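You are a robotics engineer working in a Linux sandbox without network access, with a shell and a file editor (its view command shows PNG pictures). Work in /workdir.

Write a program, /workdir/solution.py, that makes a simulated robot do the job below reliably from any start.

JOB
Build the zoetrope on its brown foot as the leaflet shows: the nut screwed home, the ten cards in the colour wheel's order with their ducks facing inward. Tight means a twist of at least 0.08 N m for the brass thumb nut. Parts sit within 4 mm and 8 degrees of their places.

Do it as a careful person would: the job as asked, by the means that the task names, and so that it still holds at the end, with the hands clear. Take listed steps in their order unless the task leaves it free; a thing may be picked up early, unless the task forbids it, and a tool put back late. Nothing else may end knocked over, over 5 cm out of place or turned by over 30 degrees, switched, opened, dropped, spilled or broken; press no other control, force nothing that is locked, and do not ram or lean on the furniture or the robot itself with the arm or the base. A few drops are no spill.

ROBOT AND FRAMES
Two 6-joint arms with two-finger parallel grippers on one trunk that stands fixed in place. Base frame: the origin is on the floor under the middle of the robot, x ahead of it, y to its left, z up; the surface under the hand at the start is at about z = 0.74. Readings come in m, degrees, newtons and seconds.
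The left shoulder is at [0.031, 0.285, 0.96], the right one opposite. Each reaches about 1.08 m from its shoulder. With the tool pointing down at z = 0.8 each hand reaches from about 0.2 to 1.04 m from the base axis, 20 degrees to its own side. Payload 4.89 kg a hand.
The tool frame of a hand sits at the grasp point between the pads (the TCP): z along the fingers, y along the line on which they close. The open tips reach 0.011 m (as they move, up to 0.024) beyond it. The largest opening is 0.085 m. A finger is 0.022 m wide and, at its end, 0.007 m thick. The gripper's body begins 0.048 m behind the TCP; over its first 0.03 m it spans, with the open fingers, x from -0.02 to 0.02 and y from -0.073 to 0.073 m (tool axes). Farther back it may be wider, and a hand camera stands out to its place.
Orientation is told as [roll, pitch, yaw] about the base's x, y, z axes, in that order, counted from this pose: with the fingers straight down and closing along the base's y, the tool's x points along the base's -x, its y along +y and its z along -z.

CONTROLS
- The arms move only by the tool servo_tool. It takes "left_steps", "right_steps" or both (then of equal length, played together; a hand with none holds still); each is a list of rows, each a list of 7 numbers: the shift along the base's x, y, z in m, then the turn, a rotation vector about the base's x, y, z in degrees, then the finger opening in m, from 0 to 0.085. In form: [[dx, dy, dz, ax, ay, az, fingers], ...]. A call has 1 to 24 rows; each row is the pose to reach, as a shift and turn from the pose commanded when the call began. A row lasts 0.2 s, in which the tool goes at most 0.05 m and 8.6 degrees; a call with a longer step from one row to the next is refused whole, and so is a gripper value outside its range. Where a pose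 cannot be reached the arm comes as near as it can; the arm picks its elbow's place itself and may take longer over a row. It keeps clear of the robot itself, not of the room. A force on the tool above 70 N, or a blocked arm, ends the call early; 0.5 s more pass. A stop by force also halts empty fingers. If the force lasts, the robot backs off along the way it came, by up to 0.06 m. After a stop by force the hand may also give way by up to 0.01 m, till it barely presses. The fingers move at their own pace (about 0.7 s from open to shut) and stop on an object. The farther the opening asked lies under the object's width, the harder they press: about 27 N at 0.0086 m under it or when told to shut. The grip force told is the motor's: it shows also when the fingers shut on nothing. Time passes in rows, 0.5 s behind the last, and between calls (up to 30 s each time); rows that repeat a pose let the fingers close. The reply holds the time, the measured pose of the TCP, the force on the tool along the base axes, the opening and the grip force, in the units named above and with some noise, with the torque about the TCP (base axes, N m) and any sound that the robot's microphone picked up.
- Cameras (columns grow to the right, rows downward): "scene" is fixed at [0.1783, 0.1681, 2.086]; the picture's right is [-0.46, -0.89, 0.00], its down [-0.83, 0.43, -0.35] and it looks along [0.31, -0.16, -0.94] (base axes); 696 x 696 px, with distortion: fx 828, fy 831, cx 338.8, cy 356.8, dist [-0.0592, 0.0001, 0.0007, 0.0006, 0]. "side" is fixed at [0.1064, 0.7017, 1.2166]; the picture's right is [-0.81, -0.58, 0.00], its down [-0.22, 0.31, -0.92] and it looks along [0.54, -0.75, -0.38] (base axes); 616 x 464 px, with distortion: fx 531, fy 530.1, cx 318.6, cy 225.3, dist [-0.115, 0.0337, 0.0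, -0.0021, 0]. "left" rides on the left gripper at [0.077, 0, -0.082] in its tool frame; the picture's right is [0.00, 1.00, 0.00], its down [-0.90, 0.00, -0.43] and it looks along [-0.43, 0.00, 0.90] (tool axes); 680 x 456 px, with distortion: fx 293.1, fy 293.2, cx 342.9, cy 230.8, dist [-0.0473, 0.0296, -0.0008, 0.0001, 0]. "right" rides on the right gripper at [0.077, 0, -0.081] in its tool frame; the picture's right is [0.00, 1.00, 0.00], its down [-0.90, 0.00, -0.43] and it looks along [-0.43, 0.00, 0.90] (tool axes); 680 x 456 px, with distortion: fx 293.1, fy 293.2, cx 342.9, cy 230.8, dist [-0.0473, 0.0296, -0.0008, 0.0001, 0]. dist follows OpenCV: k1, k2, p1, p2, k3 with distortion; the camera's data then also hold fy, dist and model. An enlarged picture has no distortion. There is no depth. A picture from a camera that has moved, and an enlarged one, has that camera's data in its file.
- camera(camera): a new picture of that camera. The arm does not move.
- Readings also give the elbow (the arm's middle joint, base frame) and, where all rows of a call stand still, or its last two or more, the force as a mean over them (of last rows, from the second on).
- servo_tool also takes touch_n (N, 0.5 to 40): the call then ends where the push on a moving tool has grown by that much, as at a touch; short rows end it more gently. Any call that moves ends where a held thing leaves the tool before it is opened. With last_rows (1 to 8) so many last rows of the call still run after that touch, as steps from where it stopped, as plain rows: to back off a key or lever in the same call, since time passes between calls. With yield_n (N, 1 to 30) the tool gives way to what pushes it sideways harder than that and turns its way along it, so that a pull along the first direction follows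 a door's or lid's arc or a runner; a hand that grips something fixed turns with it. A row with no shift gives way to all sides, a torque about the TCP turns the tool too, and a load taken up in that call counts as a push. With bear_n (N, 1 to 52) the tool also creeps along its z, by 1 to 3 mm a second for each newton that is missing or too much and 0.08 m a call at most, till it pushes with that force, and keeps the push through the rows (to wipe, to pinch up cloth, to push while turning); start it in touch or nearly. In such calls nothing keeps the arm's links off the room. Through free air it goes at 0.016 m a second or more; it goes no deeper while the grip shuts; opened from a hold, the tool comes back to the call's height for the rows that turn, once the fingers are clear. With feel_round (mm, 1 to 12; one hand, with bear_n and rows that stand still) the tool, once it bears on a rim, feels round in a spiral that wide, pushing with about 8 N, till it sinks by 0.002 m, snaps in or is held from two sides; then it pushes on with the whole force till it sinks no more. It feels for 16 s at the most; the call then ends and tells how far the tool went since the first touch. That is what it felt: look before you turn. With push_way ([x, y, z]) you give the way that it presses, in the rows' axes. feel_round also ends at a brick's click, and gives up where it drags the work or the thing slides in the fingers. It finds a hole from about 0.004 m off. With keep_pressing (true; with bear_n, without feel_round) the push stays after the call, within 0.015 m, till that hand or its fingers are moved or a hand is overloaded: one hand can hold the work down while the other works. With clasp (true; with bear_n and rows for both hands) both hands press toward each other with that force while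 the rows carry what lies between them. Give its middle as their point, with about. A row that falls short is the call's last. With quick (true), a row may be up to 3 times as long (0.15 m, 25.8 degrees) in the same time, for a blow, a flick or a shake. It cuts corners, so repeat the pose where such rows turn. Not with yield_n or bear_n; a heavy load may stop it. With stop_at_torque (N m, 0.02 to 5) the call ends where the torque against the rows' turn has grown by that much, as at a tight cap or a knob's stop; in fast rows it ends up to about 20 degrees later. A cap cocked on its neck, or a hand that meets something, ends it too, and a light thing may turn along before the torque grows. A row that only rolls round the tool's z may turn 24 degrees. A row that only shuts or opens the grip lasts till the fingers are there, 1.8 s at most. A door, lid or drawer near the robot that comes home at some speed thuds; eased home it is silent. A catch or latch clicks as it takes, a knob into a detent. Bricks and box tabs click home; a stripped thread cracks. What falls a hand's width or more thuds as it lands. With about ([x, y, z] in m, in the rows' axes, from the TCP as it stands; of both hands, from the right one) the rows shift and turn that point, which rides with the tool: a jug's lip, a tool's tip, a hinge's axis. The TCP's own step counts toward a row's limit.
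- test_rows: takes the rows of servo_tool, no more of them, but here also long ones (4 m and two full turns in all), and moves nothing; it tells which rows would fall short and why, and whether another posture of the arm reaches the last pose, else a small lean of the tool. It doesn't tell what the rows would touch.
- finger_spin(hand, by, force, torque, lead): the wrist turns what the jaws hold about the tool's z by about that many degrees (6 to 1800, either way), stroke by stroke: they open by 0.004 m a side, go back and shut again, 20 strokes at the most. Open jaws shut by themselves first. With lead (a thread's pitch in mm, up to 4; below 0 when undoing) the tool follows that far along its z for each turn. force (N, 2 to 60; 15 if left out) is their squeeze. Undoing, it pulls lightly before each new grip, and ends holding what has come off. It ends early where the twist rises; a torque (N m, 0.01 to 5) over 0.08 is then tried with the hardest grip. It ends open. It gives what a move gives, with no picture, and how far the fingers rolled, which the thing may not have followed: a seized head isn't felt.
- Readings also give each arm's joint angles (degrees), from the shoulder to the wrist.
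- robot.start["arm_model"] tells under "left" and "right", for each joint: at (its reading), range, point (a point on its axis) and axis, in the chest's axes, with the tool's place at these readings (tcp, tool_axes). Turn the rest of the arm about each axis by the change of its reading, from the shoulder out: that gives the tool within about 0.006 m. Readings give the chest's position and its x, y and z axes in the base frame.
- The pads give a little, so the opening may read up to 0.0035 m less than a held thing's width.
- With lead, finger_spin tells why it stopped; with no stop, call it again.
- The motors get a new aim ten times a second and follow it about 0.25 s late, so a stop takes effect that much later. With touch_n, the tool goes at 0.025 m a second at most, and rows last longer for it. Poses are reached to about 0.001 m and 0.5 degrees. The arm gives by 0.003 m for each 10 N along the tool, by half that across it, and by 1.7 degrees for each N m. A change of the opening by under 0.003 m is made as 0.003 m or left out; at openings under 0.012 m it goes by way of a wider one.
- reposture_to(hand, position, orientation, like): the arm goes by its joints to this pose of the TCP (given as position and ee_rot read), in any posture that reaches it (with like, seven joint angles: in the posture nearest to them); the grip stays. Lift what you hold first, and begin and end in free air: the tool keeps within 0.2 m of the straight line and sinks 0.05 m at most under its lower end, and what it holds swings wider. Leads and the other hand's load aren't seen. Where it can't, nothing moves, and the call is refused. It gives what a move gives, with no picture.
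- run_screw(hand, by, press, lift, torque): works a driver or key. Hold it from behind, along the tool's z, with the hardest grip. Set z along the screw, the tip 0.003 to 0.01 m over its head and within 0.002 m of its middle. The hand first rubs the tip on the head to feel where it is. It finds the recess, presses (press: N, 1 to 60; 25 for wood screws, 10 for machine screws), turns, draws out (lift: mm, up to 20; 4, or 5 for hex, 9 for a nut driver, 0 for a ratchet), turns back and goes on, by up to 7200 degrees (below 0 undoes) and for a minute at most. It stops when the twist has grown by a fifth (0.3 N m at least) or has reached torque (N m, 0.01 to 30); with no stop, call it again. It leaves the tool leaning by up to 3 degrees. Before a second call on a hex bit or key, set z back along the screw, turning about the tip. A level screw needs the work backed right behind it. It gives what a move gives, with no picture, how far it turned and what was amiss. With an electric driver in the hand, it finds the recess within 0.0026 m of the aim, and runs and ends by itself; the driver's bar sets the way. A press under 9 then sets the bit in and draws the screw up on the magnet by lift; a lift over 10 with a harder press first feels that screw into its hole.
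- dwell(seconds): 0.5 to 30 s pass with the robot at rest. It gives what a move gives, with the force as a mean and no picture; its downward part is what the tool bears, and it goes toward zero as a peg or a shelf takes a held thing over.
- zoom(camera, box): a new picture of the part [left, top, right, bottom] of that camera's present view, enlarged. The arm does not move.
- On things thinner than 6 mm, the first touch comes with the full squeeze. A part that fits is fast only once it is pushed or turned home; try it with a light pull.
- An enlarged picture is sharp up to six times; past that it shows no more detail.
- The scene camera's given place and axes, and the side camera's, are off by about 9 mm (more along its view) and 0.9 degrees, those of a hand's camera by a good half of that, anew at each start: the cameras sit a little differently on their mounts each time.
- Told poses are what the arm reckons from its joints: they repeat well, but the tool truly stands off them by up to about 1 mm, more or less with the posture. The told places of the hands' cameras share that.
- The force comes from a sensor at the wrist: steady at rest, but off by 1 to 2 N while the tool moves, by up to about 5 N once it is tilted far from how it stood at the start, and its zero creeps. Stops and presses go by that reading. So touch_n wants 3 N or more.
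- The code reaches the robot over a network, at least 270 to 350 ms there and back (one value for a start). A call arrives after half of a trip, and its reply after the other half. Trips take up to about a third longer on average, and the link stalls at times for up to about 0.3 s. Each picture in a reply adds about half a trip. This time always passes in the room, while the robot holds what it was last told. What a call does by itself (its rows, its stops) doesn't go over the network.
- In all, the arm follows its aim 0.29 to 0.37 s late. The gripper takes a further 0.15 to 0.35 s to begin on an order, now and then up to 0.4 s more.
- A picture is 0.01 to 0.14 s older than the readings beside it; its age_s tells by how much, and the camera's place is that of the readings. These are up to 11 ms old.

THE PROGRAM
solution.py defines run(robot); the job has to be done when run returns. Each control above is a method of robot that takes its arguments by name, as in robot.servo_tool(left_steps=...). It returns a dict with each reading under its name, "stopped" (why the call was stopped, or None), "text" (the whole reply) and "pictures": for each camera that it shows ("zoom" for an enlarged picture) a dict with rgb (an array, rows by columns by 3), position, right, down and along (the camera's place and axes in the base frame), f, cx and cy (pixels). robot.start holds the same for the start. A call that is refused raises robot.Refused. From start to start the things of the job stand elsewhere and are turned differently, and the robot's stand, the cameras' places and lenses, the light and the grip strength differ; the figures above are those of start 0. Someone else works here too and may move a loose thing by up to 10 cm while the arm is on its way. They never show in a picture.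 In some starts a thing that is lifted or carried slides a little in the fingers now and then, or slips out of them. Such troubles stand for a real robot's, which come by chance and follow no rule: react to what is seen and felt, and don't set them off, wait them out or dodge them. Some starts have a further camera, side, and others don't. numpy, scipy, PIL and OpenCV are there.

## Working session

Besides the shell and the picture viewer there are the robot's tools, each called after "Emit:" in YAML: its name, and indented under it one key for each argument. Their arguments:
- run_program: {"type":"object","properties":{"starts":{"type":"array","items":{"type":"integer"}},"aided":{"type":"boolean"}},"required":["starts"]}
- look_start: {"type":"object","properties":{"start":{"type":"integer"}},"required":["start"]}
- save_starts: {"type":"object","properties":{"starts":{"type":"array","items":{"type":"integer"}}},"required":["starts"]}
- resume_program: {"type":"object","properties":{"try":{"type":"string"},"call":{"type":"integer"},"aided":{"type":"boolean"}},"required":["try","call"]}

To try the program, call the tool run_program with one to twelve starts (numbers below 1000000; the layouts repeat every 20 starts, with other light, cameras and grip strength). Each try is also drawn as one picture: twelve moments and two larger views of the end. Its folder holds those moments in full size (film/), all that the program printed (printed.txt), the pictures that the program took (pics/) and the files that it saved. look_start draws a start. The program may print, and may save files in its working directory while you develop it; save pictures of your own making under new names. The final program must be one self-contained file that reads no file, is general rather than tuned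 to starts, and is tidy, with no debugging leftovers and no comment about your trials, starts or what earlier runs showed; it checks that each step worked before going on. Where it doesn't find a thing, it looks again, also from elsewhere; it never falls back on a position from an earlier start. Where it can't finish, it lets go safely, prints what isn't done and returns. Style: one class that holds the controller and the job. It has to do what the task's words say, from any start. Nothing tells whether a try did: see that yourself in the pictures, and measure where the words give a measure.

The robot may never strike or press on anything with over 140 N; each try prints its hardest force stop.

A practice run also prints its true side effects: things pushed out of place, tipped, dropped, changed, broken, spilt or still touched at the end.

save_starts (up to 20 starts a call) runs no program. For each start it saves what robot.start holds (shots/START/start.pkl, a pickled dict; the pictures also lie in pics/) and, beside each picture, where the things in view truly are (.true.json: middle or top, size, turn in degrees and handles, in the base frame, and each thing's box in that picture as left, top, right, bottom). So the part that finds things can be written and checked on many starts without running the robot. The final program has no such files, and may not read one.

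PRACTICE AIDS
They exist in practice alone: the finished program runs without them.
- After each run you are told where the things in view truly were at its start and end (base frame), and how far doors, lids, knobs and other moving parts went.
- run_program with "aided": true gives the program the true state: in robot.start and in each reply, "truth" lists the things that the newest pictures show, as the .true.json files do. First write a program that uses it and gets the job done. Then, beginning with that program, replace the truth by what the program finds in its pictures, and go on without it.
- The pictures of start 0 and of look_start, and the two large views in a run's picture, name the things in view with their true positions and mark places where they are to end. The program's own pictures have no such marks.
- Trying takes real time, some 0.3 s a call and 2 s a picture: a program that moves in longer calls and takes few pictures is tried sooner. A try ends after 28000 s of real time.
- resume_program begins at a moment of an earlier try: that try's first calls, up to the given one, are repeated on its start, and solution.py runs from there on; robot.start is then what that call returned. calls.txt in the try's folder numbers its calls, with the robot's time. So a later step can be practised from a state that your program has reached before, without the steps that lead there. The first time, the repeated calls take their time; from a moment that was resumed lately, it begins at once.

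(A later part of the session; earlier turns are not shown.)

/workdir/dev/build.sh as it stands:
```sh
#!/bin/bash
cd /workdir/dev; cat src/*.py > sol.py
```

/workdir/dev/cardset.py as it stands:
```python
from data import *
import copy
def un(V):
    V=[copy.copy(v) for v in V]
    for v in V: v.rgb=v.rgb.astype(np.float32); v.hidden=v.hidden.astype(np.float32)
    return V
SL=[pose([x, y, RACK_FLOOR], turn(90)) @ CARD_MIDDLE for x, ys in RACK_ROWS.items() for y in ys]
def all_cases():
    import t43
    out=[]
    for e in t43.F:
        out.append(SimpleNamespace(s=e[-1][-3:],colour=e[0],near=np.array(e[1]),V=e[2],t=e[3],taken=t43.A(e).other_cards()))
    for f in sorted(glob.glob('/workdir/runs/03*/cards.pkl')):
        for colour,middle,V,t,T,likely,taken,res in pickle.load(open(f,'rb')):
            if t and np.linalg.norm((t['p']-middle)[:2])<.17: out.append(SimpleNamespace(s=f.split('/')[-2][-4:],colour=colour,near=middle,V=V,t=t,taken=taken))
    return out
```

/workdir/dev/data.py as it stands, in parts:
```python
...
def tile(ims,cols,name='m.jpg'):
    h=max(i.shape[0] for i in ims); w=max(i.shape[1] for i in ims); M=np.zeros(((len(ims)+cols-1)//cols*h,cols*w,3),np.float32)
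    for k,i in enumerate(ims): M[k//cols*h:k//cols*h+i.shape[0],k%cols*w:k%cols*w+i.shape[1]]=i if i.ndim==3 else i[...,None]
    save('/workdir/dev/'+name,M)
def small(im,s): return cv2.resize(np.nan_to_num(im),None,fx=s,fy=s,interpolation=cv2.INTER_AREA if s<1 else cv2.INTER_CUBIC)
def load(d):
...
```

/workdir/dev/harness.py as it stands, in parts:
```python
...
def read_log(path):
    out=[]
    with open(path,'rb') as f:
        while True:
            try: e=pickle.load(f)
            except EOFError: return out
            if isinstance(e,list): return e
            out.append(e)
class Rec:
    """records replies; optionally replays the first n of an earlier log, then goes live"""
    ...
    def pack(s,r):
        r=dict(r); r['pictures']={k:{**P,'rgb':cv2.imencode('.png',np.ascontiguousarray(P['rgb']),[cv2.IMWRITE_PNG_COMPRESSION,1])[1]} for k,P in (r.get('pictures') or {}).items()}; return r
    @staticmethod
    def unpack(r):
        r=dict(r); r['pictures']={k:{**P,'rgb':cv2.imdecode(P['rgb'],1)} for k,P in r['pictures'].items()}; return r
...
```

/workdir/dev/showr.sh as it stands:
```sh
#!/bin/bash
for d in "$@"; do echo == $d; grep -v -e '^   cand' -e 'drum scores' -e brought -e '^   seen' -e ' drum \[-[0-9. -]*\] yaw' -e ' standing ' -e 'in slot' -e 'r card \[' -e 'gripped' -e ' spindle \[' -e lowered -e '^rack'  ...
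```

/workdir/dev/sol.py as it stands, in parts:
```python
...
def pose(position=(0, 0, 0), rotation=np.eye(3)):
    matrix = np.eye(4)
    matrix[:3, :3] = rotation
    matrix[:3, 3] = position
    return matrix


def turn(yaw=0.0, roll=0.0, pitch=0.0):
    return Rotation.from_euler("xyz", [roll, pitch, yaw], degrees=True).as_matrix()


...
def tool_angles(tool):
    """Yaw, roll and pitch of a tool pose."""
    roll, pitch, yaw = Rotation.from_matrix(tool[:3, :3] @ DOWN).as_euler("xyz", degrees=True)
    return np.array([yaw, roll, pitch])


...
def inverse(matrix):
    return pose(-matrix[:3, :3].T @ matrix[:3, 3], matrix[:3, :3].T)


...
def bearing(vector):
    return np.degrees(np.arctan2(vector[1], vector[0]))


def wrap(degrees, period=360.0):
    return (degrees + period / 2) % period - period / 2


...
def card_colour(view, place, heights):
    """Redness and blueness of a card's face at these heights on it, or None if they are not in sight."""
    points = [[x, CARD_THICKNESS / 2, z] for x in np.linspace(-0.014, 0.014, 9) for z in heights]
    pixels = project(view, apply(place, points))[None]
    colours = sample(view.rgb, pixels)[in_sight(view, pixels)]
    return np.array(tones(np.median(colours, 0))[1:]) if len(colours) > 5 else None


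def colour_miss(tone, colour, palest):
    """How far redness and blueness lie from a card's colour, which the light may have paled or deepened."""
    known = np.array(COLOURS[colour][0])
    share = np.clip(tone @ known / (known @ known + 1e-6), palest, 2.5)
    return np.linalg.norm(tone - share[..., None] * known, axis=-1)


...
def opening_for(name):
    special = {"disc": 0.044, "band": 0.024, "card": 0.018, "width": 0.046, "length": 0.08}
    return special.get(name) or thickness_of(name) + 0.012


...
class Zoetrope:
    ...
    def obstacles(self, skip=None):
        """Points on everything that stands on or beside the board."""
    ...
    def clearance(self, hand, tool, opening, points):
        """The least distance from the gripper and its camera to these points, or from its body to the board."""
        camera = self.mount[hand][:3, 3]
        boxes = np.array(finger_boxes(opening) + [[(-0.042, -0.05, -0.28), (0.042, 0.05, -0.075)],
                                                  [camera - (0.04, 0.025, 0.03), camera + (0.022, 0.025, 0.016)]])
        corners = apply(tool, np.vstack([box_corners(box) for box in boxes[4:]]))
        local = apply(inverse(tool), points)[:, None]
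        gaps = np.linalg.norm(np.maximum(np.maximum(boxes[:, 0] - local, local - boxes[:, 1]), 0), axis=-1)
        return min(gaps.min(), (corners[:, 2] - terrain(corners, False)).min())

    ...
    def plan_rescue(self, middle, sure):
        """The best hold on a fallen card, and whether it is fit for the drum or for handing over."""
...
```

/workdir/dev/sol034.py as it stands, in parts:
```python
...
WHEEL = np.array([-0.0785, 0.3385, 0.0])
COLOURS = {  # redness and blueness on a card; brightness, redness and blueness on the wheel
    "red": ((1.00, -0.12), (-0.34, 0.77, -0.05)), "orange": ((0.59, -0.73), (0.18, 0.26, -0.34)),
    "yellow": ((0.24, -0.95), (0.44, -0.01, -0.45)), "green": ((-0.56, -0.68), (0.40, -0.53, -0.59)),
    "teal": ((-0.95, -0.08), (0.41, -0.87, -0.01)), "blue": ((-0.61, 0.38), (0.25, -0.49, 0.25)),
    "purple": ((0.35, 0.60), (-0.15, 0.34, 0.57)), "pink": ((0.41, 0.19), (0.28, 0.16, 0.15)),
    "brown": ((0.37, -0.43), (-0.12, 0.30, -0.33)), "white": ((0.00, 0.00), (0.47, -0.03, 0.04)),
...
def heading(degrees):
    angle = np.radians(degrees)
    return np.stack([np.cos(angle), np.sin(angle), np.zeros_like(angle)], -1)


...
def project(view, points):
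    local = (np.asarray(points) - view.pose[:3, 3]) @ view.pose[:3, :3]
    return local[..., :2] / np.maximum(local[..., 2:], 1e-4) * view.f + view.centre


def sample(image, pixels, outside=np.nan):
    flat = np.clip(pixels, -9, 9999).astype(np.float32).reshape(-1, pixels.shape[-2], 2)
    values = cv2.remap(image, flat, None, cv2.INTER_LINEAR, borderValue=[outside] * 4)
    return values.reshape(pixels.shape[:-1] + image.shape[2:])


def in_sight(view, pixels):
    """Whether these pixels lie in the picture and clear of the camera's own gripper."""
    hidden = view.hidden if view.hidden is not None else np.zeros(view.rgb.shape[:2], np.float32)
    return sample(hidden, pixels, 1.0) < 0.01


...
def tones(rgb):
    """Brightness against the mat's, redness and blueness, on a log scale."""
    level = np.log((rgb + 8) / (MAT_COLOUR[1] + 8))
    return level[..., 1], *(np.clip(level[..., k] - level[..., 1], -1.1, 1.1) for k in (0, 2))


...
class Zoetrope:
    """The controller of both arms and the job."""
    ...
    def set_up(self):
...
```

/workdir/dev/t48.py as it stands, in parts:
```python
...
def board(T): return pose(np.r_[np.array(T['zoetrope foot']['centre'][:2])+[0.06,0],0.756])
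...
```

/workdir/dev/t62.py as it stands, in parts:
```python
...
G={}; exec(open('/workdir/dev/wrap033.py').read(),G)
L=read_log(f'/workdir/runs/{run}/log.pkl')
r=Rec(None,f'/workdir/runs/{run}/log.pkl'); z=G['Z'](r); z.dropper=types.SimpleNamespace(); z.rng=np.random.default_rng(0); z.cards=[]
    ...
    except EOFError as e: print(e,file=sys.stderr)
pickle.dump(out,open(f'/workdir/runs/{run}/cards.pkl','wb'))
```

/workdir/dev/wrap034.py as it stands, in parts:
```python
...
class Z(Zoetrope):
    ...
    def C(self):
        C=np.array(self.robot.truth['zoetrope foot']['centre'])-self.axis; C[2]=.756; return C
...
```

Emit:
run_program:
  starts: [2048,4101,4113,4126,4139,4155]
  aided: true

```text
start 2048: the program ran to its end; ended at 1534 s after 732 calls; force stops 0; side effects: none; picture: runs/034_start2048/film.png
truly, at the start (base frame, m): bearing bead middle [0.698, 0.154, 0.763], turned -46.0 degrees; drum disc middle [0.504, 0.213, 0.774], turned 117.0 degrees; picture card middle [0.73, -0.14, 0.796], turned -90.0 degrees; picture card middle [0.58, -0.26, 0.796], turned -90.0 degrees; picture card middle [0.73, -0.26, 0.796], turned -90.0 degrees; picture card middle [0.58, -0.14, 0.796], turned -90.0 degrees; picture card middle [0.655, -0.23, 0.796], turned -90.0 degrees; picture card middle [0.655, -0.11, 0.796], turned -90.0 degrees; picture card middle [0.73, -0.2, 0.796], turned -90.0 degrees; picture card middle [0.58, -0.2, 0.796], turned -90.0 degrees; picture card middle [0.655, -0.17, 0.796], turned -90.0 degrees; picture card middle [0.655, -0.29, 0.796], turned -90.0 degrees; drum band middle [0.76, 0.335, 0.768], turned -90.0 degrees; thick washer middle [0.817, -0.033, 0.76], turned 36.0 degrees; brass thumb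 nut middle [0.71, 0.226, 0.763], turned 162.0 degrees; zoetrope foot middle [0.62, 0.035, 0.807], turned -90.0 degrees
truly, at the end (base frame, m): bearing bead middle [0.62, 0.035, 0.789], turned 168.0 degrees; drum disc middle [0.62, 0.036, 0.816], turned 72.0 degrees; picture card middle [0.581, -0.018, 0.836], turned 144.0 degrees; picture card middle [0.557, 0.015, 0.836], turned 108.0 degrees; picture card middle [0.557, 0.056, 0.836], turned 72.0 degrees; picture card middle [0.581, 0.089, 0.836], turned 36.0 degrees; picture card middle [0.62, 0.101, 0.836], turned 0.0 degrees; picture card middle [0.659, 0.089, 0.836], turned -36.0 degrees; picture card middle [0.683, 0.056, 0.836], turned -72.0 degrees; picture card middle [0.682, 0.015, 0.836], turned -108.0 degrees; picture card middle [0.659, -0.018, 0.836], turned -144.0 degrees; picture card middle [0.62, -0.029, 0.836], turned -180.0 degrees; drum band middle [0.62, 0.034, 0.823], turned -113.0 degrees; thick washer middle [0.62, 0.035, 0.84], turned 24.0 degrees; brass thumb nut middle [0.62, 0.035, 0.852], turned 100.0 degrees; orange t-shirt middle [0.694, 0.607, 0.778], its own corners (two of the hem, then the upper outer ends) [[0.65, 0.622, 0.745], [0.705, 0.625, 0.745], [0.793, 0.626, 0.745], [0.649, 0.555, 0.745]], the middle of its top edge [0.724, 0.605, 0.801], 19% lying open
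ok ['white']

start 4101: the program ran to its end; ended at 1233 s after 597 calls; force stops 0; side effects: none; picture: runs/034_start4101/film.png
truly, at the start (base frame, m): bearing bead middle [0.838, 0.204, 0.763], turned 125.0 degrees; drum disc middle [0.565, 0.216, 0.776], turned -74.0 degrees; picture card middle [0.73, -0.14, 0.796], turned -90.0 degrees; picture card middle [0.58, -0.26, 0.796], turned -90.0 degrees; picture card middle [0.73, -0.26, 0.796], turned -90.0 degrees; picture card middle [0.58, -0.14, 0.796], turned -90.0 degrees; picture card middle [0.655, -0.23, 0.796], turned -90.0 degrees; picture card middle [0.655, -0.11, 0.796], turned -90.0 degrees; picture card middle [0.73, -0.2, 0.796], turned -90.0 degrees; picture card middle [0.58, -0.2, 0.796], turned -90.0 degrees; picture card middle [0.655, -0.17, 0.796], turned -90.0 degrees; picture card middle [0.655, -0.29, 0.796], turned -90.0 degrees; drum band middle [0.817, 0.346, 0.768], turned 2.0 degrees; thick washer middle [0.81, 0.063, 0.76], turned 99.0 degrees; brass thumb nut middle [0.831, 0.142, 0.763], turned -67.0 degrees; zoetrope foot middle [0.62, 0.035, 0.807], turned -90.0 degrees
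truly, at the end (base frame, m): bearing bead middle [0.62, 0.035, 0.789], turned -175.0 degrees; drum disc middle [0.62, 0.035, 0.816], turned -143.0 degrees; picture card middle [0.583, -0.018, 0.836], turned 145.0 degrees; picture card middle [0.557, 0.013, 0.836], turned 109.0 degrees; picture card middle [0.556, 0.054, 0.836], turned 73.0 degrees; picture card middle [0.58, 0.088, 0.836], turned 37.0 degrees; picture card middle [0.619, 0.101, 0.836], turned 1.0 degrees; picture card middle [0.657, 0.089, 0.836], turned -35.0 degrees; picture card middle [0.682, 0.056, 0.836], turned -71.0 degrees; picture card middle [0.681, 0.016, 0.836], turned -107.0 degrees; picture card middle [0.658, -0.016, 0.836], turned -143.0 degrees; picture card middle [0.621, -0.029, 0.836], turned -179.0 degrees; drum band middle [0.62, 0.035, 0.823], turned -53.0 degrees; thick washer middle [0.62, 0.035, 0.84], turned 37.0 degrees; brass thumb nut middle [0.62, 0.035, 0.852], turned -72.0 degrees; orange t-shirt middle [0.694, 0.607, 0.778], its own corners (two of the hem, then the upper outer ends) [[0.65, 0.622, 0.745], [0.705, 0.625, 0.745], [0.793, 0.626, 0.745], [0.649, 0.555, 0.745]], the middle of its top edge [0.724, 0.605, 0.801], 19% lying open
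ok ['white']

start 4113: the program ran to its end; ended at 1192 s after 607 calls; force stops 0; side effects: none; picture: runs/034_start4113/film.png
truly, at the start (base frame, m): bearing bead middle [0.711, -0.1, 0.763], turned -124.0 degrees; drum disc middle [0.54, 0.179, 0.776], turned 106.0 degrees; picture card middle [0.73, -0.19, 0.796], turned -90.0 degrees; picture card middle [0.58, -0.31, 0.796], turned -90.0 degrees; picture card middle [0.73, -0.31, 0.796], turned -90.0 degrees; picture card middle [0.58, -0.19, 0.796], turned -90.0 degrees; picture card middle [0.655, -0.28, 0.796], turned -90.0 degrees; picture card middle [0.655, -0.16, 0.796], turned -90.0 degrees; picture card middle [0.73, -0.25, 0.796], turned -90.0 degrees; picture card middle [0.58, -0.25, 0.796], turned -90.0 degrees; picture card middle [0.655, -0.22, 0.796], turned -90.0 degrees; picture card middle [0.655, -0.34, 0.796], turned -90.0 degrees; drum band middle [0.831, 0.292, 0.768], turned -92.0 degrees; thick washer middle [0.836, 0.112, 0.76], turned -178.0 degrees; brass thumb nut middle [0.772, -0.134, 0.763], turned 30.0 degrees; zoetrope foot middle [0.62, -0.015, 0.807], turned -90.0 degrees
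truly, at the end (base frame, m): bearing bead middle [0.62, -0.015, 0.789], turned 141.0 degrees; drum disc middle [0.619, -0.015, 0.816], turned 36.0 degrees; picture card middle [0.581, -0.068, 0.836], turned 144.0 degrees; picture card middle [0.556, -0.036, 0.836], turned 109.0 degrees; picture card middle [0.556, 0.005, 0.836], turned 72.0 degrees; picture card middle [0.58, 0.038, 0.836], turned 36.0 degrees; picture card middle [0.619, 0.051, 0.836], turned 0.0 degrees; picture card middle [0.659, 0.04, 0.836], turned -36.0 degrees; picture card middle [0.682, 0.006, 0.836], turned -72.0 degrees; picture card middle [0.68, -0.034, 0.836], turned -108.0 degrees; picture card middle [0.657, -0.067, 0.836], turned -144.0 degrees; picture card middle [0.62, -0.079, 0.836], turned -180.0 degrees; drum band middle [0.619, -0.016, 0.823], turned -142.0 degrees; thick washer middle [0.619, -0.015, 0.84], turned 126.0 degrees; brass thumb nut middle [0.62, -0.015, 0.852], turned 59.0 degrees; orange t-shirt middle [0.694, 0.557, 0.778], its own corners (two of the hem, then the upper outer ends) [[0.65, 0.572, 0.745], [0.705, 0.575, 0.745], [0.793, 0.576, 0.745], [0.649, 0.505, 0.745]], the middle of its top edge [0.724, 0.555, 0.801], 19% lying open
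ok ['white']

start 4126: the program ran to its end; ended at 1668 s after 809 calls; force stops 0; side effects: none; picture: runs/034_start4126/film.png
truly, at the start (base frame, m): bearing bead middle [0.721, -0.15, 0.763], turned 157.0 degrees; drum disc middle [0.577, 0.109, 0.776], turned 85.0 degrees; picture card middle [0.78, -0.24, 0.796], turned -90.0 degrees; picture card middle [0.63, -0.36, 0.796], turned -90.0 degrees; picture card middle [0.78, -0.36, 0.796], turned -90.0 degrees; picture card middle [0.63, -0.24, 0.796], turned -90.0 degrees; picture card middle [0.705, -0.33, 0.796], turned -90.0 degrees; picture card middle [0.705, -0.21, 0.796], turned -90.0 degrees; picture card middle [0.78, -0.3, 0.796], turned -90.0 degrees; picture card middle [0.63, -0.3, 0.796], turned -90.0 degrees; picture card middle [0.705, -0.27, 0.796], turned -90.0 degrees; picture card middle [0.705, -0.39, 0.796], turned -90.0 degrees; drum band middle [0.81, 0.235, 0.768], turned -90.0 degrees; thick washer middle [0.83, -0.177, 0.76], turned -102.0 degrees; brass thumb nut middle [0.843, 0.07, 0.763], turned -139.0 degrees; zoetrope foot middle [0.67, -0.065, 0.807], turned -90.0 degrees
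truly, at the end (base frame, m): bearing bead middle [0.67, -0.065, 0.789], turned 80.0 degrees; drum disc middle [0.669, -0.065, 0.816], turned -144.0 degrees; picture card middle [0.708, -0.012, 0.836], turned -36.0 degrees; picture card middle [0.755, -0.143, 0.757], turned -40.0 degrees; picture card middle [0.732, -0.046, 0.836], turned -72.0 degrees; picture card middle [0.733, -0.087, 0.836], turned -108.0 degrees; picture card middle [0.706, -0.118, 0.836], turned -144.0 degrees; picture card middle [0.675, -0.153, 0.79], turned -167.0 degrees; picture card middle [0.78, -0.3, 0.796], turned -90.0 degrees; picture card middle [0.63, -0.3, 0.796], turned -90.0 degrees; picture card middle [0.705, -0.27, 0.796], turned -90.0 degrees; picture card middle [0.705, -0.39, 0.796], turned -90.0 degrees; drum band middle [0.81, 0.235, 0.768], turned -90.0 degrees; thick washer middle [0.669, -0.065, 0.84], turned 41.0 degrees; brass thumb nut middle [0.669, -0.066, 0.852], turned 126.0 degrees; orange t-shirt middle [0.744, 0.507, 0.778], its own corners (two of the hem, then the upper outer ends) [[0.7, 0.522, 0.745], [0.755, 0.525, 0.745], [0.843, 0.526, 0.745], [0.699, 0.455, 0.745]], the middle of its top edge [0.774, 0.505, 0.801], 19% lying open
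ok ['green']

start 4139: the program ran to its end; ended at 1932 s after 914 calls; force stops 0; side effects: none; picture: runs/034_start4139/film.png
truly, at the start (base frame, m): bearing bead middle [0.836, 0.054, 0.763], turned -143.0 degrees; drum disc middle [0.605, 0.126, 0.776], turned -42.0 degrees; picture card middle [0.78, -0.24, 0.796], turned -90.0 degrees; picture card middle [0.63, -0.36, 0.796], turned -90.0 degrees; picture card middle [0.78, -0.36, 0.796], turned -90.0 degrees; picture card middle [0.63, -0.24, 0.796], turned -90.0 degrees; picture card middle [0.705, -0.33, 0.796], turned -90.0 degrees; picture card middle [0.705, -0.21, 0.796], turned -90.0 degrees; picture card middle [0.78, -0.3, 0.796], turned -90.0 degrees; picture card middle [0.63, -0.3, 0.796], turned -90.0 degrees; picture card middle [0.705, -0.27, 0.796], turned -90.0 degrees; picture card middle [0.705, -0.39, 0.796], turned -90.0 degrees; drum band middle [0.9, 0.261, 0.767], turned -101.0 degrees; thick washer middle [0.865, -0.088, 0.76], turned 144.0 degrees; brass thumb nut middle [0.78, -0.142, 0.763], turned 0.0 degrees; zoetrope foot middle [0.67, -0.065, 0.807], turned -90.0 degrees
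truly, at the end (base frame, m): bearing bead middle [0.671, -0.064, 0.789], turned -119.0 degrees; drum disc middle [0.671, -0.064, 0.816], turned -108.0 degrees; picture card middle [0.632, -0.118, 0.836], turned 144.0 degrees; picture card middle [0.608, -0.085, 0.836], turned 108.0 degrees; picture card middle [0.608, -0.044, 0.836], turned 72.0 degrees; picture card middle [0.632, -0.011, 0.836], turned 36.0 degrees; picture card middle [0.671, 0.001, 0.836], turned 0.0 degrees; picture card middle [0.71, -0.011, 0.836], turned -36.0 degrees; picture card middle [0.734, -0.044, 0.836], turned -72.0 degrees; picture card middle [0.732, -0.084, 0.836], turned -108.0 degrees; picture card middle [0.71, -0.118, 0.836], turned -144.0 degrees; picture card middle [0.671, -0.131, 0.836], turned 180.0 degrees; drum band middle [0.671, -0.064, 0.823], turned -178.0 degrees; thick washer middle [0.671, -0.065, 0.84], turned 72.0 degrees; brass thumb nut middle [0.671, -0.065, 0.852], turned 88.0 degrees; orange t-shirt middle [0.744, 0.507, 0.778], its own corners (two of the hem, then the upper outer ends) [[0.7, 0.522, 0.745], [0.755, 0.525, 0.745], [0.843, 0.526, 0.745], [0.699, 0.456, 0.745]], the middle of its top edge [0.773, 0.505, 0.801], 19% lying open
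ok ['white']

start 4155: the program ran to its end; ended at 1524 s after 698 calls; force stops 0; side effects: none; picture: runs/034_start4155/film.png
truly, at the start (base frame, m): bearing bead middle [0.815, -0.215, 0.763], turned -109.0 degrees; drum disc middle [0.61, 0.18, 0.776], turned -90.0 degrees; picture card middle [0.73, -0.19, 0.796], turned -90.0 degrees; picture card middle [0.58, -0.31, 0.796], turned -90.0 degrees; picture card middle [0.73, -0.31, 0.796], turned -90.0 degrees; picture card middle [0.58, -0.19, 0.796], turned -90.0 degrees; picture card middle [0.655, -0.28, 0.796], turned -90.0 degrees; picture card middle [0.655, -0.16, 0.796], turned -90.0 degrees; picture card middle [0.73, -0.25, 0.796], turned -90.0 degrees; picture card middle [0.58, -0.25, 0.796], turned -90.0 degrees; picture card middle [0.655, -0.22, 0.796], turned -90.0 degrees; picture card middle [0.655, -0.34, 0.796], turned -90.0 degrees; drum band middle [0.853, 0.311, 0.767], turned 107.0 degrees; thick washer middle [0.665, -0.099, 0.76], turned 5.0 degrees; brass thumb nut middle [0.8, 0.173, 0.763], turned 49.0 degrees; zoetrope foot middle [0.62, -0.015, 0.807], turned -90.0 degrees
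truly, at the end (base frame, m): bearing bead middle [0.621, -0.015, 0.789], turned -53.0 degrees; drum disc middle [0.621, -0.015, 0.816], turned -144.0 degrees; picture card middle [0.582, -0.069, 0.836], turned 144.0 degrees; picture card middle [0.558, 0.005, 0.836], turned 72.0 degrees; picture card middle [0.56, -0.035, 0.836], turned 108.0 degrees; picture card middle [0.582, 0.038, 0.836], turned 36.0 degrees; picture card middle [0.621, 0.051, 0.836], turned 0.0 degrees; picture card middle [0.66, 0.038, 0.836], turned -36.0 degrees; picture card middle [0.683, 0.005, 0.836], turned -72.0 degrees; picture card middle [0.621, -0.08, 0.836], turned 180.0 degrees; picture card middle [0.66, -0.069, 0.836], turned -144.0 degrees; picture card middle [0.681, -0.035, 0.836], turned -108.0 degrees; drum band middle [0.621, -0.014, 0.823], turned 38.0 degrees; thick washer middle [0.621, -0.015, 0.84], turned -132.0 degrees; brass thumb nut middle [0.621, -0.015, 0.852], turned 45.0 degrees; orange t-shirt middle [0.694, 0.557, 0.778], its own corners (two of the hem, then the upper outer ends) [[0.65, 0.572, 0.745], [0.705, 0.575, 0.745], [0.793, 0.576, 0.745], [0.649, 0.505, 0.745]], the middle of its top edge [0.724, 0.555, 0.801], 19% lying open
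ok ['pink']
```

```bash
cd /workdir/dev; cp final.py /workdir/solution.py; grep -h -e "^wheel" -e "^rack" /workdir/runs/034*/dbg.txt /workdir/runs/033*/dbg.txt | sed "s/'//g"; echo; sed -n '/ARM/,$p' /workdir/runs/034_start4126/dbg.txt | grep -v -e brought -e "r drum \[" -e "r card \[" | sed 's/ | tcp.*//; s/np.float64//g; s/stopped in row [0-9]* ([a-z]* hand)://; s/; the commanded.*//; s/array//' | cut -c1-140
```

```text
rack [green, pink, orange, blue, brown, teal, white, red, purple, yellow] 0.14
wheel [red, orange, yellow, green, teal, blue, purple, pink, brown, white] 0.07
rack [green, pink, orange, blue, brown, teal, white, red, purple, yellow] 0.23
wheel [red, orange, yellow, green, teal, blue, purple, pink, brown, white] 0.1
rack [green, pink, orange, blue, brown, teal, white, red, purple, yellow] 0.15
wheel [red, orange, yellow, green, teal, blue, purple, pink, brown, white] 0.21
rack [green, pink, orange, blue, brown, teal, white, red, purple, yellow] 0.16
wheel [red, orange, yellow, green, teal, blue, purple, pink, brown, white] 0.15
rack [green, pink, orange, blue, brown, teal, white, red, purple, yellow] 0.16
wheel [red, orange, yellow, green, teal, blue, purple, pink, brown, white] 0.1
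rack [green, pink, orange, blue, brown, teal, white, red, purple, yellow] 0.16
wheel [red, yellow, orange, green, teal, blue, purple, white, brown, pink] 0.37
rack [green, pink, orange, blue, brown, teal, white, red, purple, yellow] 0.15
wheel [red, orange, yellow, green, teal, blue, purple, pink, brown, white] 0.09
rack [green, pink, orange, blue, brown, teal, white, red, purple, yellow] 0.17
wheel [red, orange, yellow, green, teal, blue, purple, pink, brown, white] 0.14
rack [green, pink, orange, blue, brown, teal, white, red, purple, yellow] 0.1
wheel [red, orange, yellow, green, teal, blue, purple, pink, brown, white] 0.09
rack [green, pink, orange, blue, brown, teal, white, red, purple, yellow] 0.22
wheel [red, orange, yellow, green, teal, blue, purple, pink, brown, white] 0.1
rack [green, pink, orange, blue, brown, teal, white, red, purple, yellow] 0.11
wheel [red, orange, yellow, green, teal, blue, purple, pink, brown, white] 0.1
rack [green, pink, orange, blue, brown, teal, white, red, purple, yellow] 0.15
wheel [red, orange, yellow, green, teal, blue, purple, pink, brown, white] 0.08

ARM yellow 17
[251 539s] r STOP INJECTED drop
[252 540s] r ANOMALY yellow
   drum scores [0.39 0.32 0.33 0.36 0.36 0.34 0.31 0.32 1.33 1.35]
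[256 546s] r standing {306: -4.0, 342: -4.5}
   card search yellow [-69.5 -89.5  10.5] share 0.57
   card search yellow [-69.5 -89.   11.2] share 0.66
   way round: front -0.38 up 5.84
plan width 212 ('right', ([-33., -11.,  -3.]), 'cost 12.68 clear 0.0 spare 217')
plan length 332 ('right', ([57., -7.,  6.]), 'cost 12.63 clear 0.0 spare 278')
[290 621s] r STOP  the force on the tool changed by as much as was asked
   card search yellow [-69.5 -89.5  10.4] share 0.59
   card search yellow [-69.7 -89.7  10.8] share 0.65
   way round: front -1.76 up 4.25
plan width 12 ('left', ([-34.,  -8.,   7.]), 'cost 10.59 clear 0.0 spare 64')
plan width 188 ('left', ([-34.,  -8.,   7.]), 'cost 10.59 clear 0.0 spare 64')
[325 696s] l STOP  the force on the tool changed by as much as was asked
   card search yellow [-69.4 -89.5  10.2] share 0.60
   card search yellow [-69.7 -89.7  10.8] share 0.64
   way round: front -0.25 up 6.29
plan width 192 ('right', ([-39., -10.,  37.]), 'cost 13.18 clear 0.0 spare 133')
plan length 304 ('right', ([-123.,    8.,  -13.]), 'cost 13.03 clear 0.0 spare 251')
[360 766s] r STOP  the force on the tool changed by as much as was asked
   card search yellow [-69.4 -89.6  10.4] share 0.61
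   card search yellow [-69.5 -89.   11.1] share 0.67
   way round: front -1.07 up -7.14
plan width 12 ('left', ([-35., -12.,   7.]), 'cost 12.64 clear 0.0 spare 66')
plan width 212 ('left', ([-35., -12.,   7.]), 'cost 12.64 clear 0.0 spare 66')
[395 836s] l STOP  the force on the tool changed by as much as was asked
   card search yellow [-69.5 -89.5  10.4] share 0.64
   card search yellow [-69.7 -89.5  10.9] share 0.65
   way round: front -0.75 up 6.07
plan width 12 ('left', ([-34.,  -9.,   7.]), 'cost 14.60 clear 0.0 spare 65')
plan width 212 ('right', ([-39., -11.,  37.]), 'cost 13.19 clear 0.0 spare 130')
plan length 320 ('right', ([59., -8., -6.]), 'cost 12.69 clear 0.0 spare 309')
[431 910s] r STOP  the force on the tool changed by as much as was asked
   card search yellow [-69.4 -89.5  10.3] share 0.63
   card search yellow [-69.7 -89.6  10.8] share 0.66
   way round: front -0.52 up -6.05
plan width 12 ('left', ([-34.,  -8.,   7.]), 'cost 14.58 clear 0.0 spare 65')
plan width 192 ('right', ([-39., -10.,  37.]), 'cost 13.18 clear 0.0 spare 133')
plan length 302 ('right', ([ 63.,  -9., -32.]), 'cost 13.14 clear 0.0 spare 392')
[465 980s] r STOP  the force on the tool changed by as much as was asked
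[466 981s] r gripped length
[466 981s] r lift [-45.   0.  22.]
plan length 792 ('right', ([ 45.,  -0., -38.]), 'cost 3.40 clear 20.5 spare 301')
[470 995s] r STOP  the force on the tool changed by as much as was asked
[470 995s] r laid down [-120.  180.    0.]
   card search yellow [-118.1  180.6    2.6] share 0.96
   way round: front -4.13 up 5.47
plan width 12 ('left', ([-44.,   0.,  15.]), 'cost 0.35 clear 27.8 spare 224')
plan width 576 ('left', ([-44.,   0.,  15.]), 'cost 0.35 clear 27.8 spare 224')
[492 1046s] l gripped width
[492 1046s] l lift [ 0.  0. 22.]
[495 1052s] l STOP  the held thing left the tool
   card search yellow [-118.6  180.9    2.7] share 0.96
   way round: front -4.13 up 6.15
plan width 12 ('left', ([-43.,   0.,  15.]), 'cost 0.34 clear 27.9 spare 226')
plan width 576 ('left', ([-43.,   0.,  15.]), 'cost 0.34 clear 27.9 spare 226')
[515 1096s] l gripped width
[515 1096s] l lift [ 0.  0. 22.]
[522 1120s] r gripped card
[529 1135s] l spindle [-60.62  -0.51 101.  ] share 0.94
   drum scores [1.39 0.41 0.3  0.33 0.33 0.28 0.28 0.28 0.31 0.47]
[532 1138s] l standing {5: 0.0}
[539 1152s] l pinched 5
[540 1154s] l STOP  the force on the tool changed by as much as was asked
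   drum scores [0.3  0.36 0.32 0.35 0.29 0.3  0.31 0.32 1.36 0.48]
[546 1165s] l standing {306: -4.0}
[559 1188s] r in slot [ 0.2  0.2 -0.7]
   seen yellow [ 0.3759 -1.1   ] 0.1
[567 1204s] r gripped card
[578 1224s] r in slot [-0.1  0.2 -0.9]
   seen green [-0.4954 -0.805 ] 0.13
[586 1240s] r gripped card
ARM teal 25
[592 1253s] r STOP INJECTED drop
[592 1253s] r in slot [ 0.4 -0.2 20.1]
[603 1270s] r in slot [-0.1  0.7 -1.6]
   seen teal [-0.8221 -0.1394] 0.07
[611 1286s] r gripped card
ARM blue 17
[613 1295s] r STOP INJECTED drop
[614 1296s] r ANOMALY blue
   drum scores [1.36 1.37 0.35 0.36 0.35 0.38 0.4  0.65 1.36 1.36]
[618 1302s] r standing {18: -0.5, 54: -4.5, 306: -4.0, 342: -0.5}
   card search teal [ -0.9 -62.3  67.3] share 0.26
   card search teal [-28.3 -46.1  77.5] share 0.29
   card search teal [-19.  -60.8  73.5] share 0.37
   card search teal [ -0.8 -64.6  63.6] share 0.27
   card search teal [-24.8 -50.   88.9] share 0.52
   card search teal [-25.  -50.4  89.6] share 0.53
   way round: front -1.85 up -0.71
plan width 994 ('right', ([-53.,   1., -35.]), 'cost 11.24 clear 0.7 spare 222')
[712 1487s] r gripped width
   card search teal [ 24.9 -77.7   2.8] share 0.73
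   card search teal [-23.6 -68.2  83.9] share 0.36
   card search teal [ -6.7 -75.3 101.1] share 0.26
   card search teal [ -3.3 -66.3  60.9] share 0.29
   card search teal [-35.2 -42.4  80.4] share 0.29
   card search teal [ -6.4 -76.9  64.9] share 0.29
Stopped: the teal card fell and was not found
Not done: teal card, blue card, purple card, pink card, brown card, white card, band
real 2725 calls 806
```

```bash
cd /workdir/dev; cat > t67.py <<'EOF'
from data import *
from harness import read_log
import re
def pic(L,k): return Rec.unpack(L[k][2])['pictures']['zoom']['rgb'].astype(np.float32)
def lab(im,s): im=np.ascontiguousarray(im); cv2.putText(im,str(s),(5,22),0,.7,(255,0,0),2); return im
ims=[]
for run in ('034_start4155','034_start4113'):
    L=read_log(f'/workdir/runs/{run}/log.pkl'); txt=open(f'/workdir/runs/{run}/dbg.txt').read()
    k=int(re.findall(r'\[(\d+) \d+s\] . on spindle nut',txt)[-1])
    while L[k+1][0]!='zoom': k+=1
    ims.append(lab(small(pic(L,k+1),.5),run))
L=read_log('/workdir/runs/034_start4126/log.pkl')
for k in range(270,492):
    e=L[k]; T=[t for t in e[2].get('truth') or [] if t['name']=='picture card']
    if len(T)==10:
        s=str([(t['centre'],t['tilt'],t['yaw']) for t in T[:3]])
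        if s!=globals().get('old'): print(k,s)
        old=s
Z=[k for k,e in enumerate(L) if e[0]=='zoom']
for k0 in (275,284,289,324,359,394,430,463,446,455): 
    k=min(Z,key=lambda k:abs(k-k0)); ims.append(lab(small(pic(L,k),.5),k))
tile(ims,4)
EOF
python3 t67.py | awk 'NR%4==1' | cut -c1-150 | head -30
```

```text
270 [([0.73, -0.085, 0.836], 4, -108.0), ([0.707, -0.117, 0.836], 4, -144.0), ([0.661, -0.154, 0.766], 98, -123.0)]
325 [([0.738, -0.063, 0.835], 5, -88.0), ([0.717, -0.119, 0.837], 39, -128.0), ([0.661, -0.154, 0.766], 98, -123.0)]
362 [([0.735, -0.06, 0.836], 0, -86.0), ([0.755, -0.143, 0.757], 90, -40.0), ([0.661, -0.154, 0.766], 98, -123.0)]
432 [([0.735, -0.06, 0.836], 0, -85.0), ([0.755, -0.143, 0.757], 90, -40.0), ([0.661, -0.154, 0.766], 98, -123.0)]
470 [([0.735, -0.06, 0.836], 0, -85.0), ([0.755, -0.143, 0.757], 90, -40.0), ([0.612, 0.116, 0.758], 90, -134.0)]
```

View /workdir/dev/m.jpg

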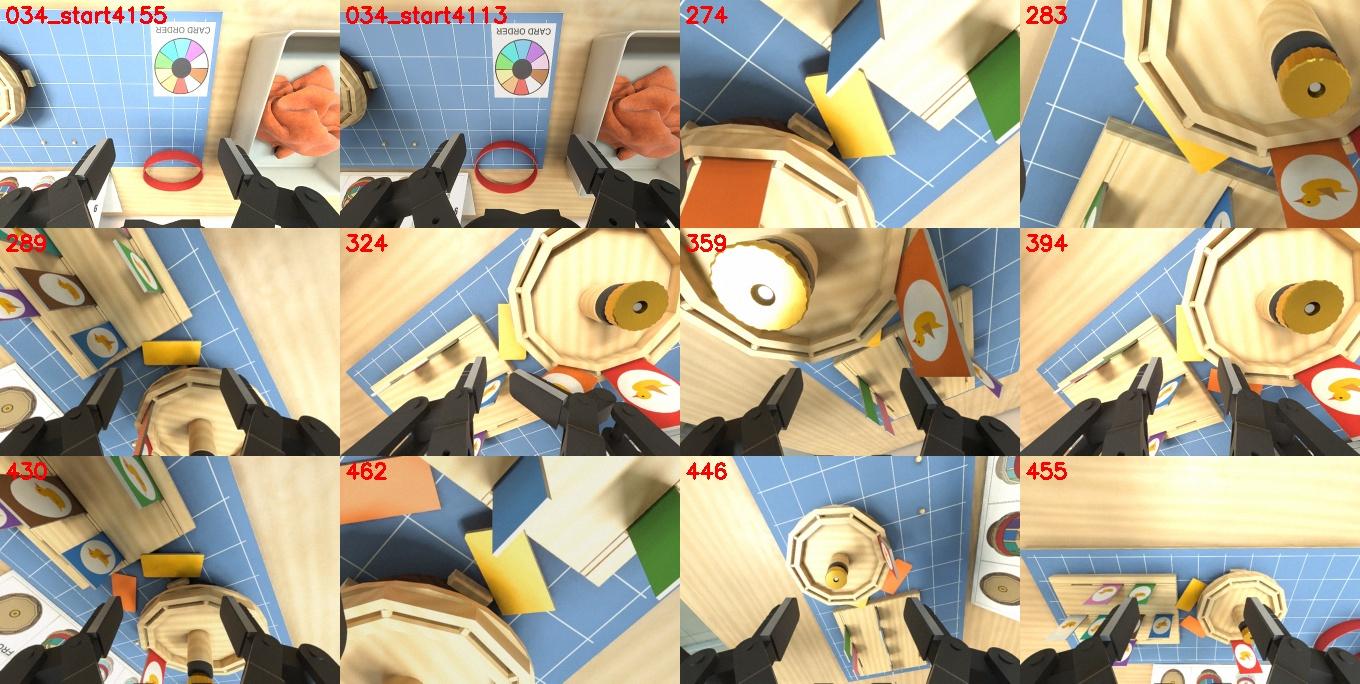

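```bash
cd /workdir/dev; cp -r src src_034; cat > t68.py <<'EOF'
# replay: collects the drum close-ups with the truth, and the planner's states
import sys,pickle,copy,io,contextlib,types
sys.path.insert(0,'/workdir/dev')
import numpy as np
from harness import *
run=sys.argv[1]; n=run[:3]
G={}; exec(open(f'/workdir/dev/wrap{n}.py').read(),G); S=sys.modules['sol'+n]
def pk(v):
    v=copy.copy(v); v.rgb=v.rgb.astype(np.float16); v.hidden=v.hidden.astype(np.uint8); return v
r=Rec(None,f'/workdir/runs/{run}/log.pkl'); z=G['Z'](r); z.dropper=types.SimpleNamespace(); z.rng=np.random.default_rng(0); z.cards=[]
drums=[]; plans=[]; cards=[]
def truth():
    T=[{**t,'p':np.array(t['centre'])-z.C()} for t in r.now if t['name']=='picture card']
    return T if len(T)==10 else None
old=S.cards_in_drum
def cd(view,axis):
    res=old(view,axis); drums.append((pk(view),axis,res,truth(),list(z.rack))); return res
S.cards_in_drum=cd
oldp=z.plan_rescue
def pr(middle,sure):
    plans.append((r.k,middle,sure,copy.deepcopy({k:getattr(z,k) for k in 'rack standing axis board mount loose done failed'.split()}))); return oldp(middle,sure)
z.plan_rescue=pr
olds=S.search_card
def sc(views,colour,middle,likely,taken):
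    res=olds(views,colour,middle,likely,taken); T=truth()
    cards.append((colour,middle,[pk(v) for v in views],T and T[list(S.COLOURS).index(colour)],T,likely,taken,res)); return res
S.search_card=sc
with contextlib.redirect_stdout(io.StringIO()):
    try: z.run()
    except EOFError as e: print(e,file=sys.stderr)
pickle.dump((drums,plans),open(f'/workdir/runs/{run}/drums.pkl','wb')); pickle.dump(cards,open(f'/workdir/runs/{run}/cards.pkl','wb')); print(run,len(drums),len(plans),r.k)
EOF
export OMP_NUM_THREADS=1 OPENBLAS_NUM_THREADS=1; (for s in 034_start4126 034_start2048 034_start4101 033_start2082 033_start2092 033_start2063; do python3 t68.py $s; done > /tmp/c1.txt 2>&1 &  for s in 034_start4155 034_start4139 034_start4113 033_start2058 033_start2018; do python3 t68.py $s; done > /tmp/c2.txt 2>&1; wait); cat /tmp/c1.txt /tmp/c2.txt
```

```text
Still running in the background as job /tmp/bash_jobs.1000/c25cf0a1d604 (pid 11868).
```

```bash
cd /workdir/dev; cat /tmp/c1.txt /tmp/c2.txt | tr '\n' ';'; echo; cat > t69.py <<'EOF'
from cardset import *
R=[];ims=[]
for f in sorted(glob.glob('/workdir/runs/03*/drums.pkl')):
    for i,(v,axis,res,T,rack) in enumerate(pickle.load(open(f,'rb'))[0]):
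        if not T: continue
        v=un([v])[0]
        for colour,t in zip(COLOURS,T):
            d=t['p']-axis
            if abs(np.hypot(*d[:2])-.066)<.005 and abs(d[2]-.08)<.003:
                way=min(res,key=lambda w:abs(wrap(w-bearing(d)))); lean=res[way][1]
                P=pose(axis+DRUM*UP,turn(way))@SLOT@pose(rotation=turn(roll=lean))@inverse(PIVOT)
                R.append((f[-14:-10],i,colour,lean,[card_colour(v,P,h) for h in ((.066,.068,.07),(.013,.015,.017),(.015,.02,.025),np.arange(.014,.07,.005))]))
        if len(R) and i==len(pickle.load(open(f,'rb'))[0])-1 and len(ims)<4: ims.append(small(v.rgb*.8,.5))
tile(ims,4)
print(len(R))
for k in range(4):
    for pal in (.3,.6):
        M=np.array([[colour_miss(r[4][k],c,pal) for c in COLOURS] for r in R]); true=np.array([list(COLOURS).index(r[2]) for r in R])
        own=M[np.arange(len(R)),true]; print(k,pal,'own',np.percentile(own,[50,90,99,100]).round(2),'wrong',(M.argmin(1)!=true).mean().round(3),'other median',np.median(M).round(2))
pickle.dump(R,open('/tmp/R.pkl','wb'))
EOF
python3 t69.py
```

```text
034_start4126 5 9 806;034_start2048 12 7 728;034_start4101 6 3 593;033_start2082 8 3 669;033_start2092 8 3 618;033_start2063 8 3 575;034_start4155 9 4 694;034_start4139 16 11 910;034_start4113 10 3 603;033_start2058 13 9 889;033_start2018 9 4 673;
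565
0 0.3 own [0.07 0.14 0.19 0.61] wrong 0.143 other median 0.71
0 0.6 own [0.07 0.14 0.34 0.85] wrong 0.127 other median 0.79
1 0.3 own [0.11 0.19 0.26 0.35] wrong 0.175 other median 0.64
1 0.6 own [0.12 0.21 0.28 0.35] wrong 0.143 other median 0.73
2 0.3 own [0.1  0.18 0.25 0.28] wrong 0.196 other median 0.58
2 0.6 own [0.11 0.21 0.28 0.33] wrong 0.172 other median 0.68
3 0.3 own [0.22 0.54 0.69 0.88] wrong 0.759 other median 0.3
3 0.6 own [0.4  0.67 0.86 0.91] wrong 0.752 other median 0.49
```

View /workdir/dev/m.jpg

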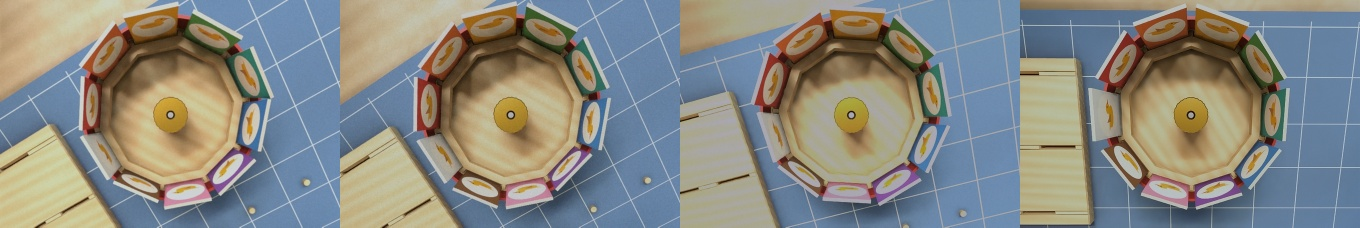

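```bash
cd /workdir/dev; cat > /tmp/e.py <<'EOF'
import os; os.chdir('/workdir/dev')
P,S,R,J=['src/%s.py'%n for n in ('a_parts','a_search','b_robot','c_job')]
def rep(f,a,b):
    s=open(f).read(); assert s.count(a)==1,(f,a,s.count(a)); open(f,'w').write(s.replace(a,b))
rep(J,'''        """The least distance from the gripper and its camera to these points, or from its body to the board."""
''','''        """The least distance from the gripper and its camera to these points and to the board; below 0 in a clash."""
''')
rep(J,'''        gaps = np.linalg.norm(np.maximum(np.maximum(boxes[:, 0] - local, local - boxes[:, 1]), 0), axis=-1)
''','''        outside = np.maximum(boxes[:, 0] - local, local - boxes[:, 1])
        gaps = np.linalg.norm(np.maximum(outside, 0), axis=-1) + np.minimum(outside.max(-1), 0)
''')
EOF
python3 /tmp/e.py; ./build.sh; cat > t70.py <<'EOF'
from data import *
import io,contextlib,sol034
def mk(cls,st,**k):
    z=cls.__new__(cls); z.__dict__.update(st); z.__dict__.update(k); return z
def go(z,m,s):
    with contextlib.redirect_stdout(io.StringIO()): return z.plan_rescue(m,s)[0]
for f in sorted(glob.glob('/workdir/runs/03*/drums.pkl')):
    for k,m,s,st in pickle.load(open(f,'rb'))[1]:
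        if m[1,3]>.1: continue
        a=go(mk(sol034.Zoetrope,st),m,s)
        if a.room>.001: continue
        z=mk(Zoetrope,st); b=go(z,m,s); c=go(mk(Zoetrope,st,standing={}),m,s)
        d=lambda p:'%s %s %s %.1f'%(p.hand[0],p.name,tool_angles(p.tool).round().astype(int),1e3*z.clearance(p.hand,p.tool,opening_for(p.name),z.obstacles()))
        print(f[-14:-10],k,(m[:3,3]*1e3).round().astype(int),len(st['standing']),'| old',d(a),'| new',d(b),'| no cards',d(c)[:-4],'%.1f'%(c.room*1e3))
EOF
time python3 t70.py
```

```text
4126 286 [-70 -89  11] 2 | old r length [57 -7  6] -6.1 | new r length [-118    8   28] -1.6 | no cards r length [-118    8   28]  -1.6
4126 321 [-70 -90  11] 2 | old l width [-34  -8   7] -15.6 | new r length [-118    9   27] -0.9 | no cards r length [-118    9   27]  -0.9
4126 357 [-70 -90  11] 2 | old r length [-123    8  -13] -14.4 | new r length [-118    9   27] -0.9 | no cards r length [-118    9   27]  -0.9
4126 391 [-69 -89  11] 2 | old l width [-35 -12   7] -19.1 | new r length [-118    9   28] -1.6 | no cards r length [-118    9   28]  -1.6
4126 427 [-70 -90  11] 2 | old r length [59 -8 -6] -10.2 | new r length [-118    9   26] -1.3 | no cards r length [-118    9   26]  -1.3
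4126 462 [-70 -90  11] 2 | old r length [ 63  -9 -32] -6.7 | new r length [-118    9   27] -0.9 | no cards r length [-118    9   27]  -0.9
4126 708 [-25 -50  90] 4 | old r width [-53   1 -35] 0.7 | new r width [-53   1 -35] 0.7 | no cards r width [-53   1   0] - 12.1
real	3m23.598s
user	2m57.654s
sys	0m26.072s
```

```bash
cd /workdir/dev; cat > t71.py <<'EOF'
# wheel tones from the left hand's views of the logs
import sys,pickle,copy,io,contextlib,types,glob,os
sys.path.insert(0,'/workdir/dev')
from harness import *
from sol034 import *
out=[]
radii = np.array([0.026, 0.033, 0.04])[:, None, None]
sectors = [WHEEL + radii * heading(np.array([-8.0, 0.0, 8.0]) - 36 * k) for k in range(10)]
for f in sorted(glob.glob('/workdir/runs/02[89]*/log.pkl')+glob.glob('/workdir/runs/03*/log.pkl'))[int(sys.argv[1])::2]:
    try:
        r=Rec(None,f); z=Zoetrope(r)
        with contextlib.redirect_stdout(io.StringIO()): z.set_up()
    except Exception as e: print(f,repr(e)); continue
    for v in z.survey[:6]:
        px=[project(v,s) for s in sectors]
        if all(in_sight(v,p).all() for p in px): out.append((f.split('/')[-2],v.pose[:3,3]-WHEEL,np.array([tones(np.median(sample(v.rgb,p,0.),(0,1))) for p in px])))
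pickle.dump(out,open(f'/tmp/wheel{sys.argv[1]}.pkl','wb'))
EOF
export OMP_NUM_THREADS=1 OPENBLAS_NUM_THREADS=1; python3 t71.py 0 & python3 t71.py 1; wait; cat > t72.py <<'EOF'
from data import *
W=pickle.load(open('/tmp/wheel0.pkl','rb'))+pickle.load(open('/tmp/wheel1.pkl','rb'))
print(len(W),len({w[0][-4:] for w in W}))
K=np.array([v[1] for v in COLOURS.values()])
def assign(A,B):
    c=np.square(A[:,None]-B).sum(-1); r,k=linear_sum_assignment(c); ok=(k==np.arange(10)).all()
    d=np.diag(c); swap=c+c.T-d[:,None]-d[None]+9*np.eye(10)
    return ok,np.sqrt(c[r,k].max()),swap.min()
def norm(A):
    A=A-A.mean(0); return A/np.r_[A[:,0].std()/.25,[np.sqrt(np.square(A[:,1:]).mean())/.4]*2]
G={}
for s,p,A in W: G.setdefault(tuple((p/.08).round().astype(int)),[]).append((A,p))
M=np.median([norm(w[2]) for w in W],0); print(M.round(2).tolist())
for key,L in G.items():
    if len(L)<4: continue
    print(np.mean([p for _,p in L],0).round(2),len(L),end=' ')
    for R in ([assign(A,K) for A,_ in L],[assign(norm(A),M) for A,_ in L]):
        R=np.array(R,float); print('| wrong',int((1-R[:,0]).sum()),'worst',np.percentile(R[:,1],[50,100]).round(2),'margin',R[:,2].min().round(2),end='')
    print()
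EOF
python3 t72.py
```

```text
146 22
[[-0.48, 0.76, 0.04], [-0.02, 0.32, -0.31], [0.24, 0.05, -0.52], [0.19, -0.5, -0.42], [0.2, -0.83, 0.07], [0.05, -0.51, 0.37], [-0.3, 0.28, 0.59], [0.07, 0.22, 0.24], [-0.25, 0.23, -0.17], [0.32, -0.03, 0.12]]
[-0.02 -0.14  0.35] 39 | wrong 0 worst [0.38 0.52] margin 0.11| wrong 0 worst [0.05 0.15] margin 0.14
[-0.03 -0.25  0.28] 40 | wrong 0 worst [0.38 0.63] margin 0.16| wrong 0 worst [0.06 0.14] margin 0.14
[-0.03 -0.28  0.28] 30 | wrong 0 worst [0.28 0.36] margin 0.04| wrong 0 worst [0.04 0.18] margin 0.06
[ 0.06 -0.33  0.28] 7 | wrong 0 worst [0.18 0.28] margin 0.14| wrong 0 worst [0.03 0.05] margin 0.15
[ 0.06 -0.32  0.27] 19 | wrong 0 worst [0.23 0.28] margin 0.14| wrong 0 worst [0.03 0.17] margin 0.13
[-0.03 -0.28  0.28] 10 | wrong 0 worst [0.24 0.37] margin 0.15| wrong 0 worst [0.04 0.11] margin 0.12
```

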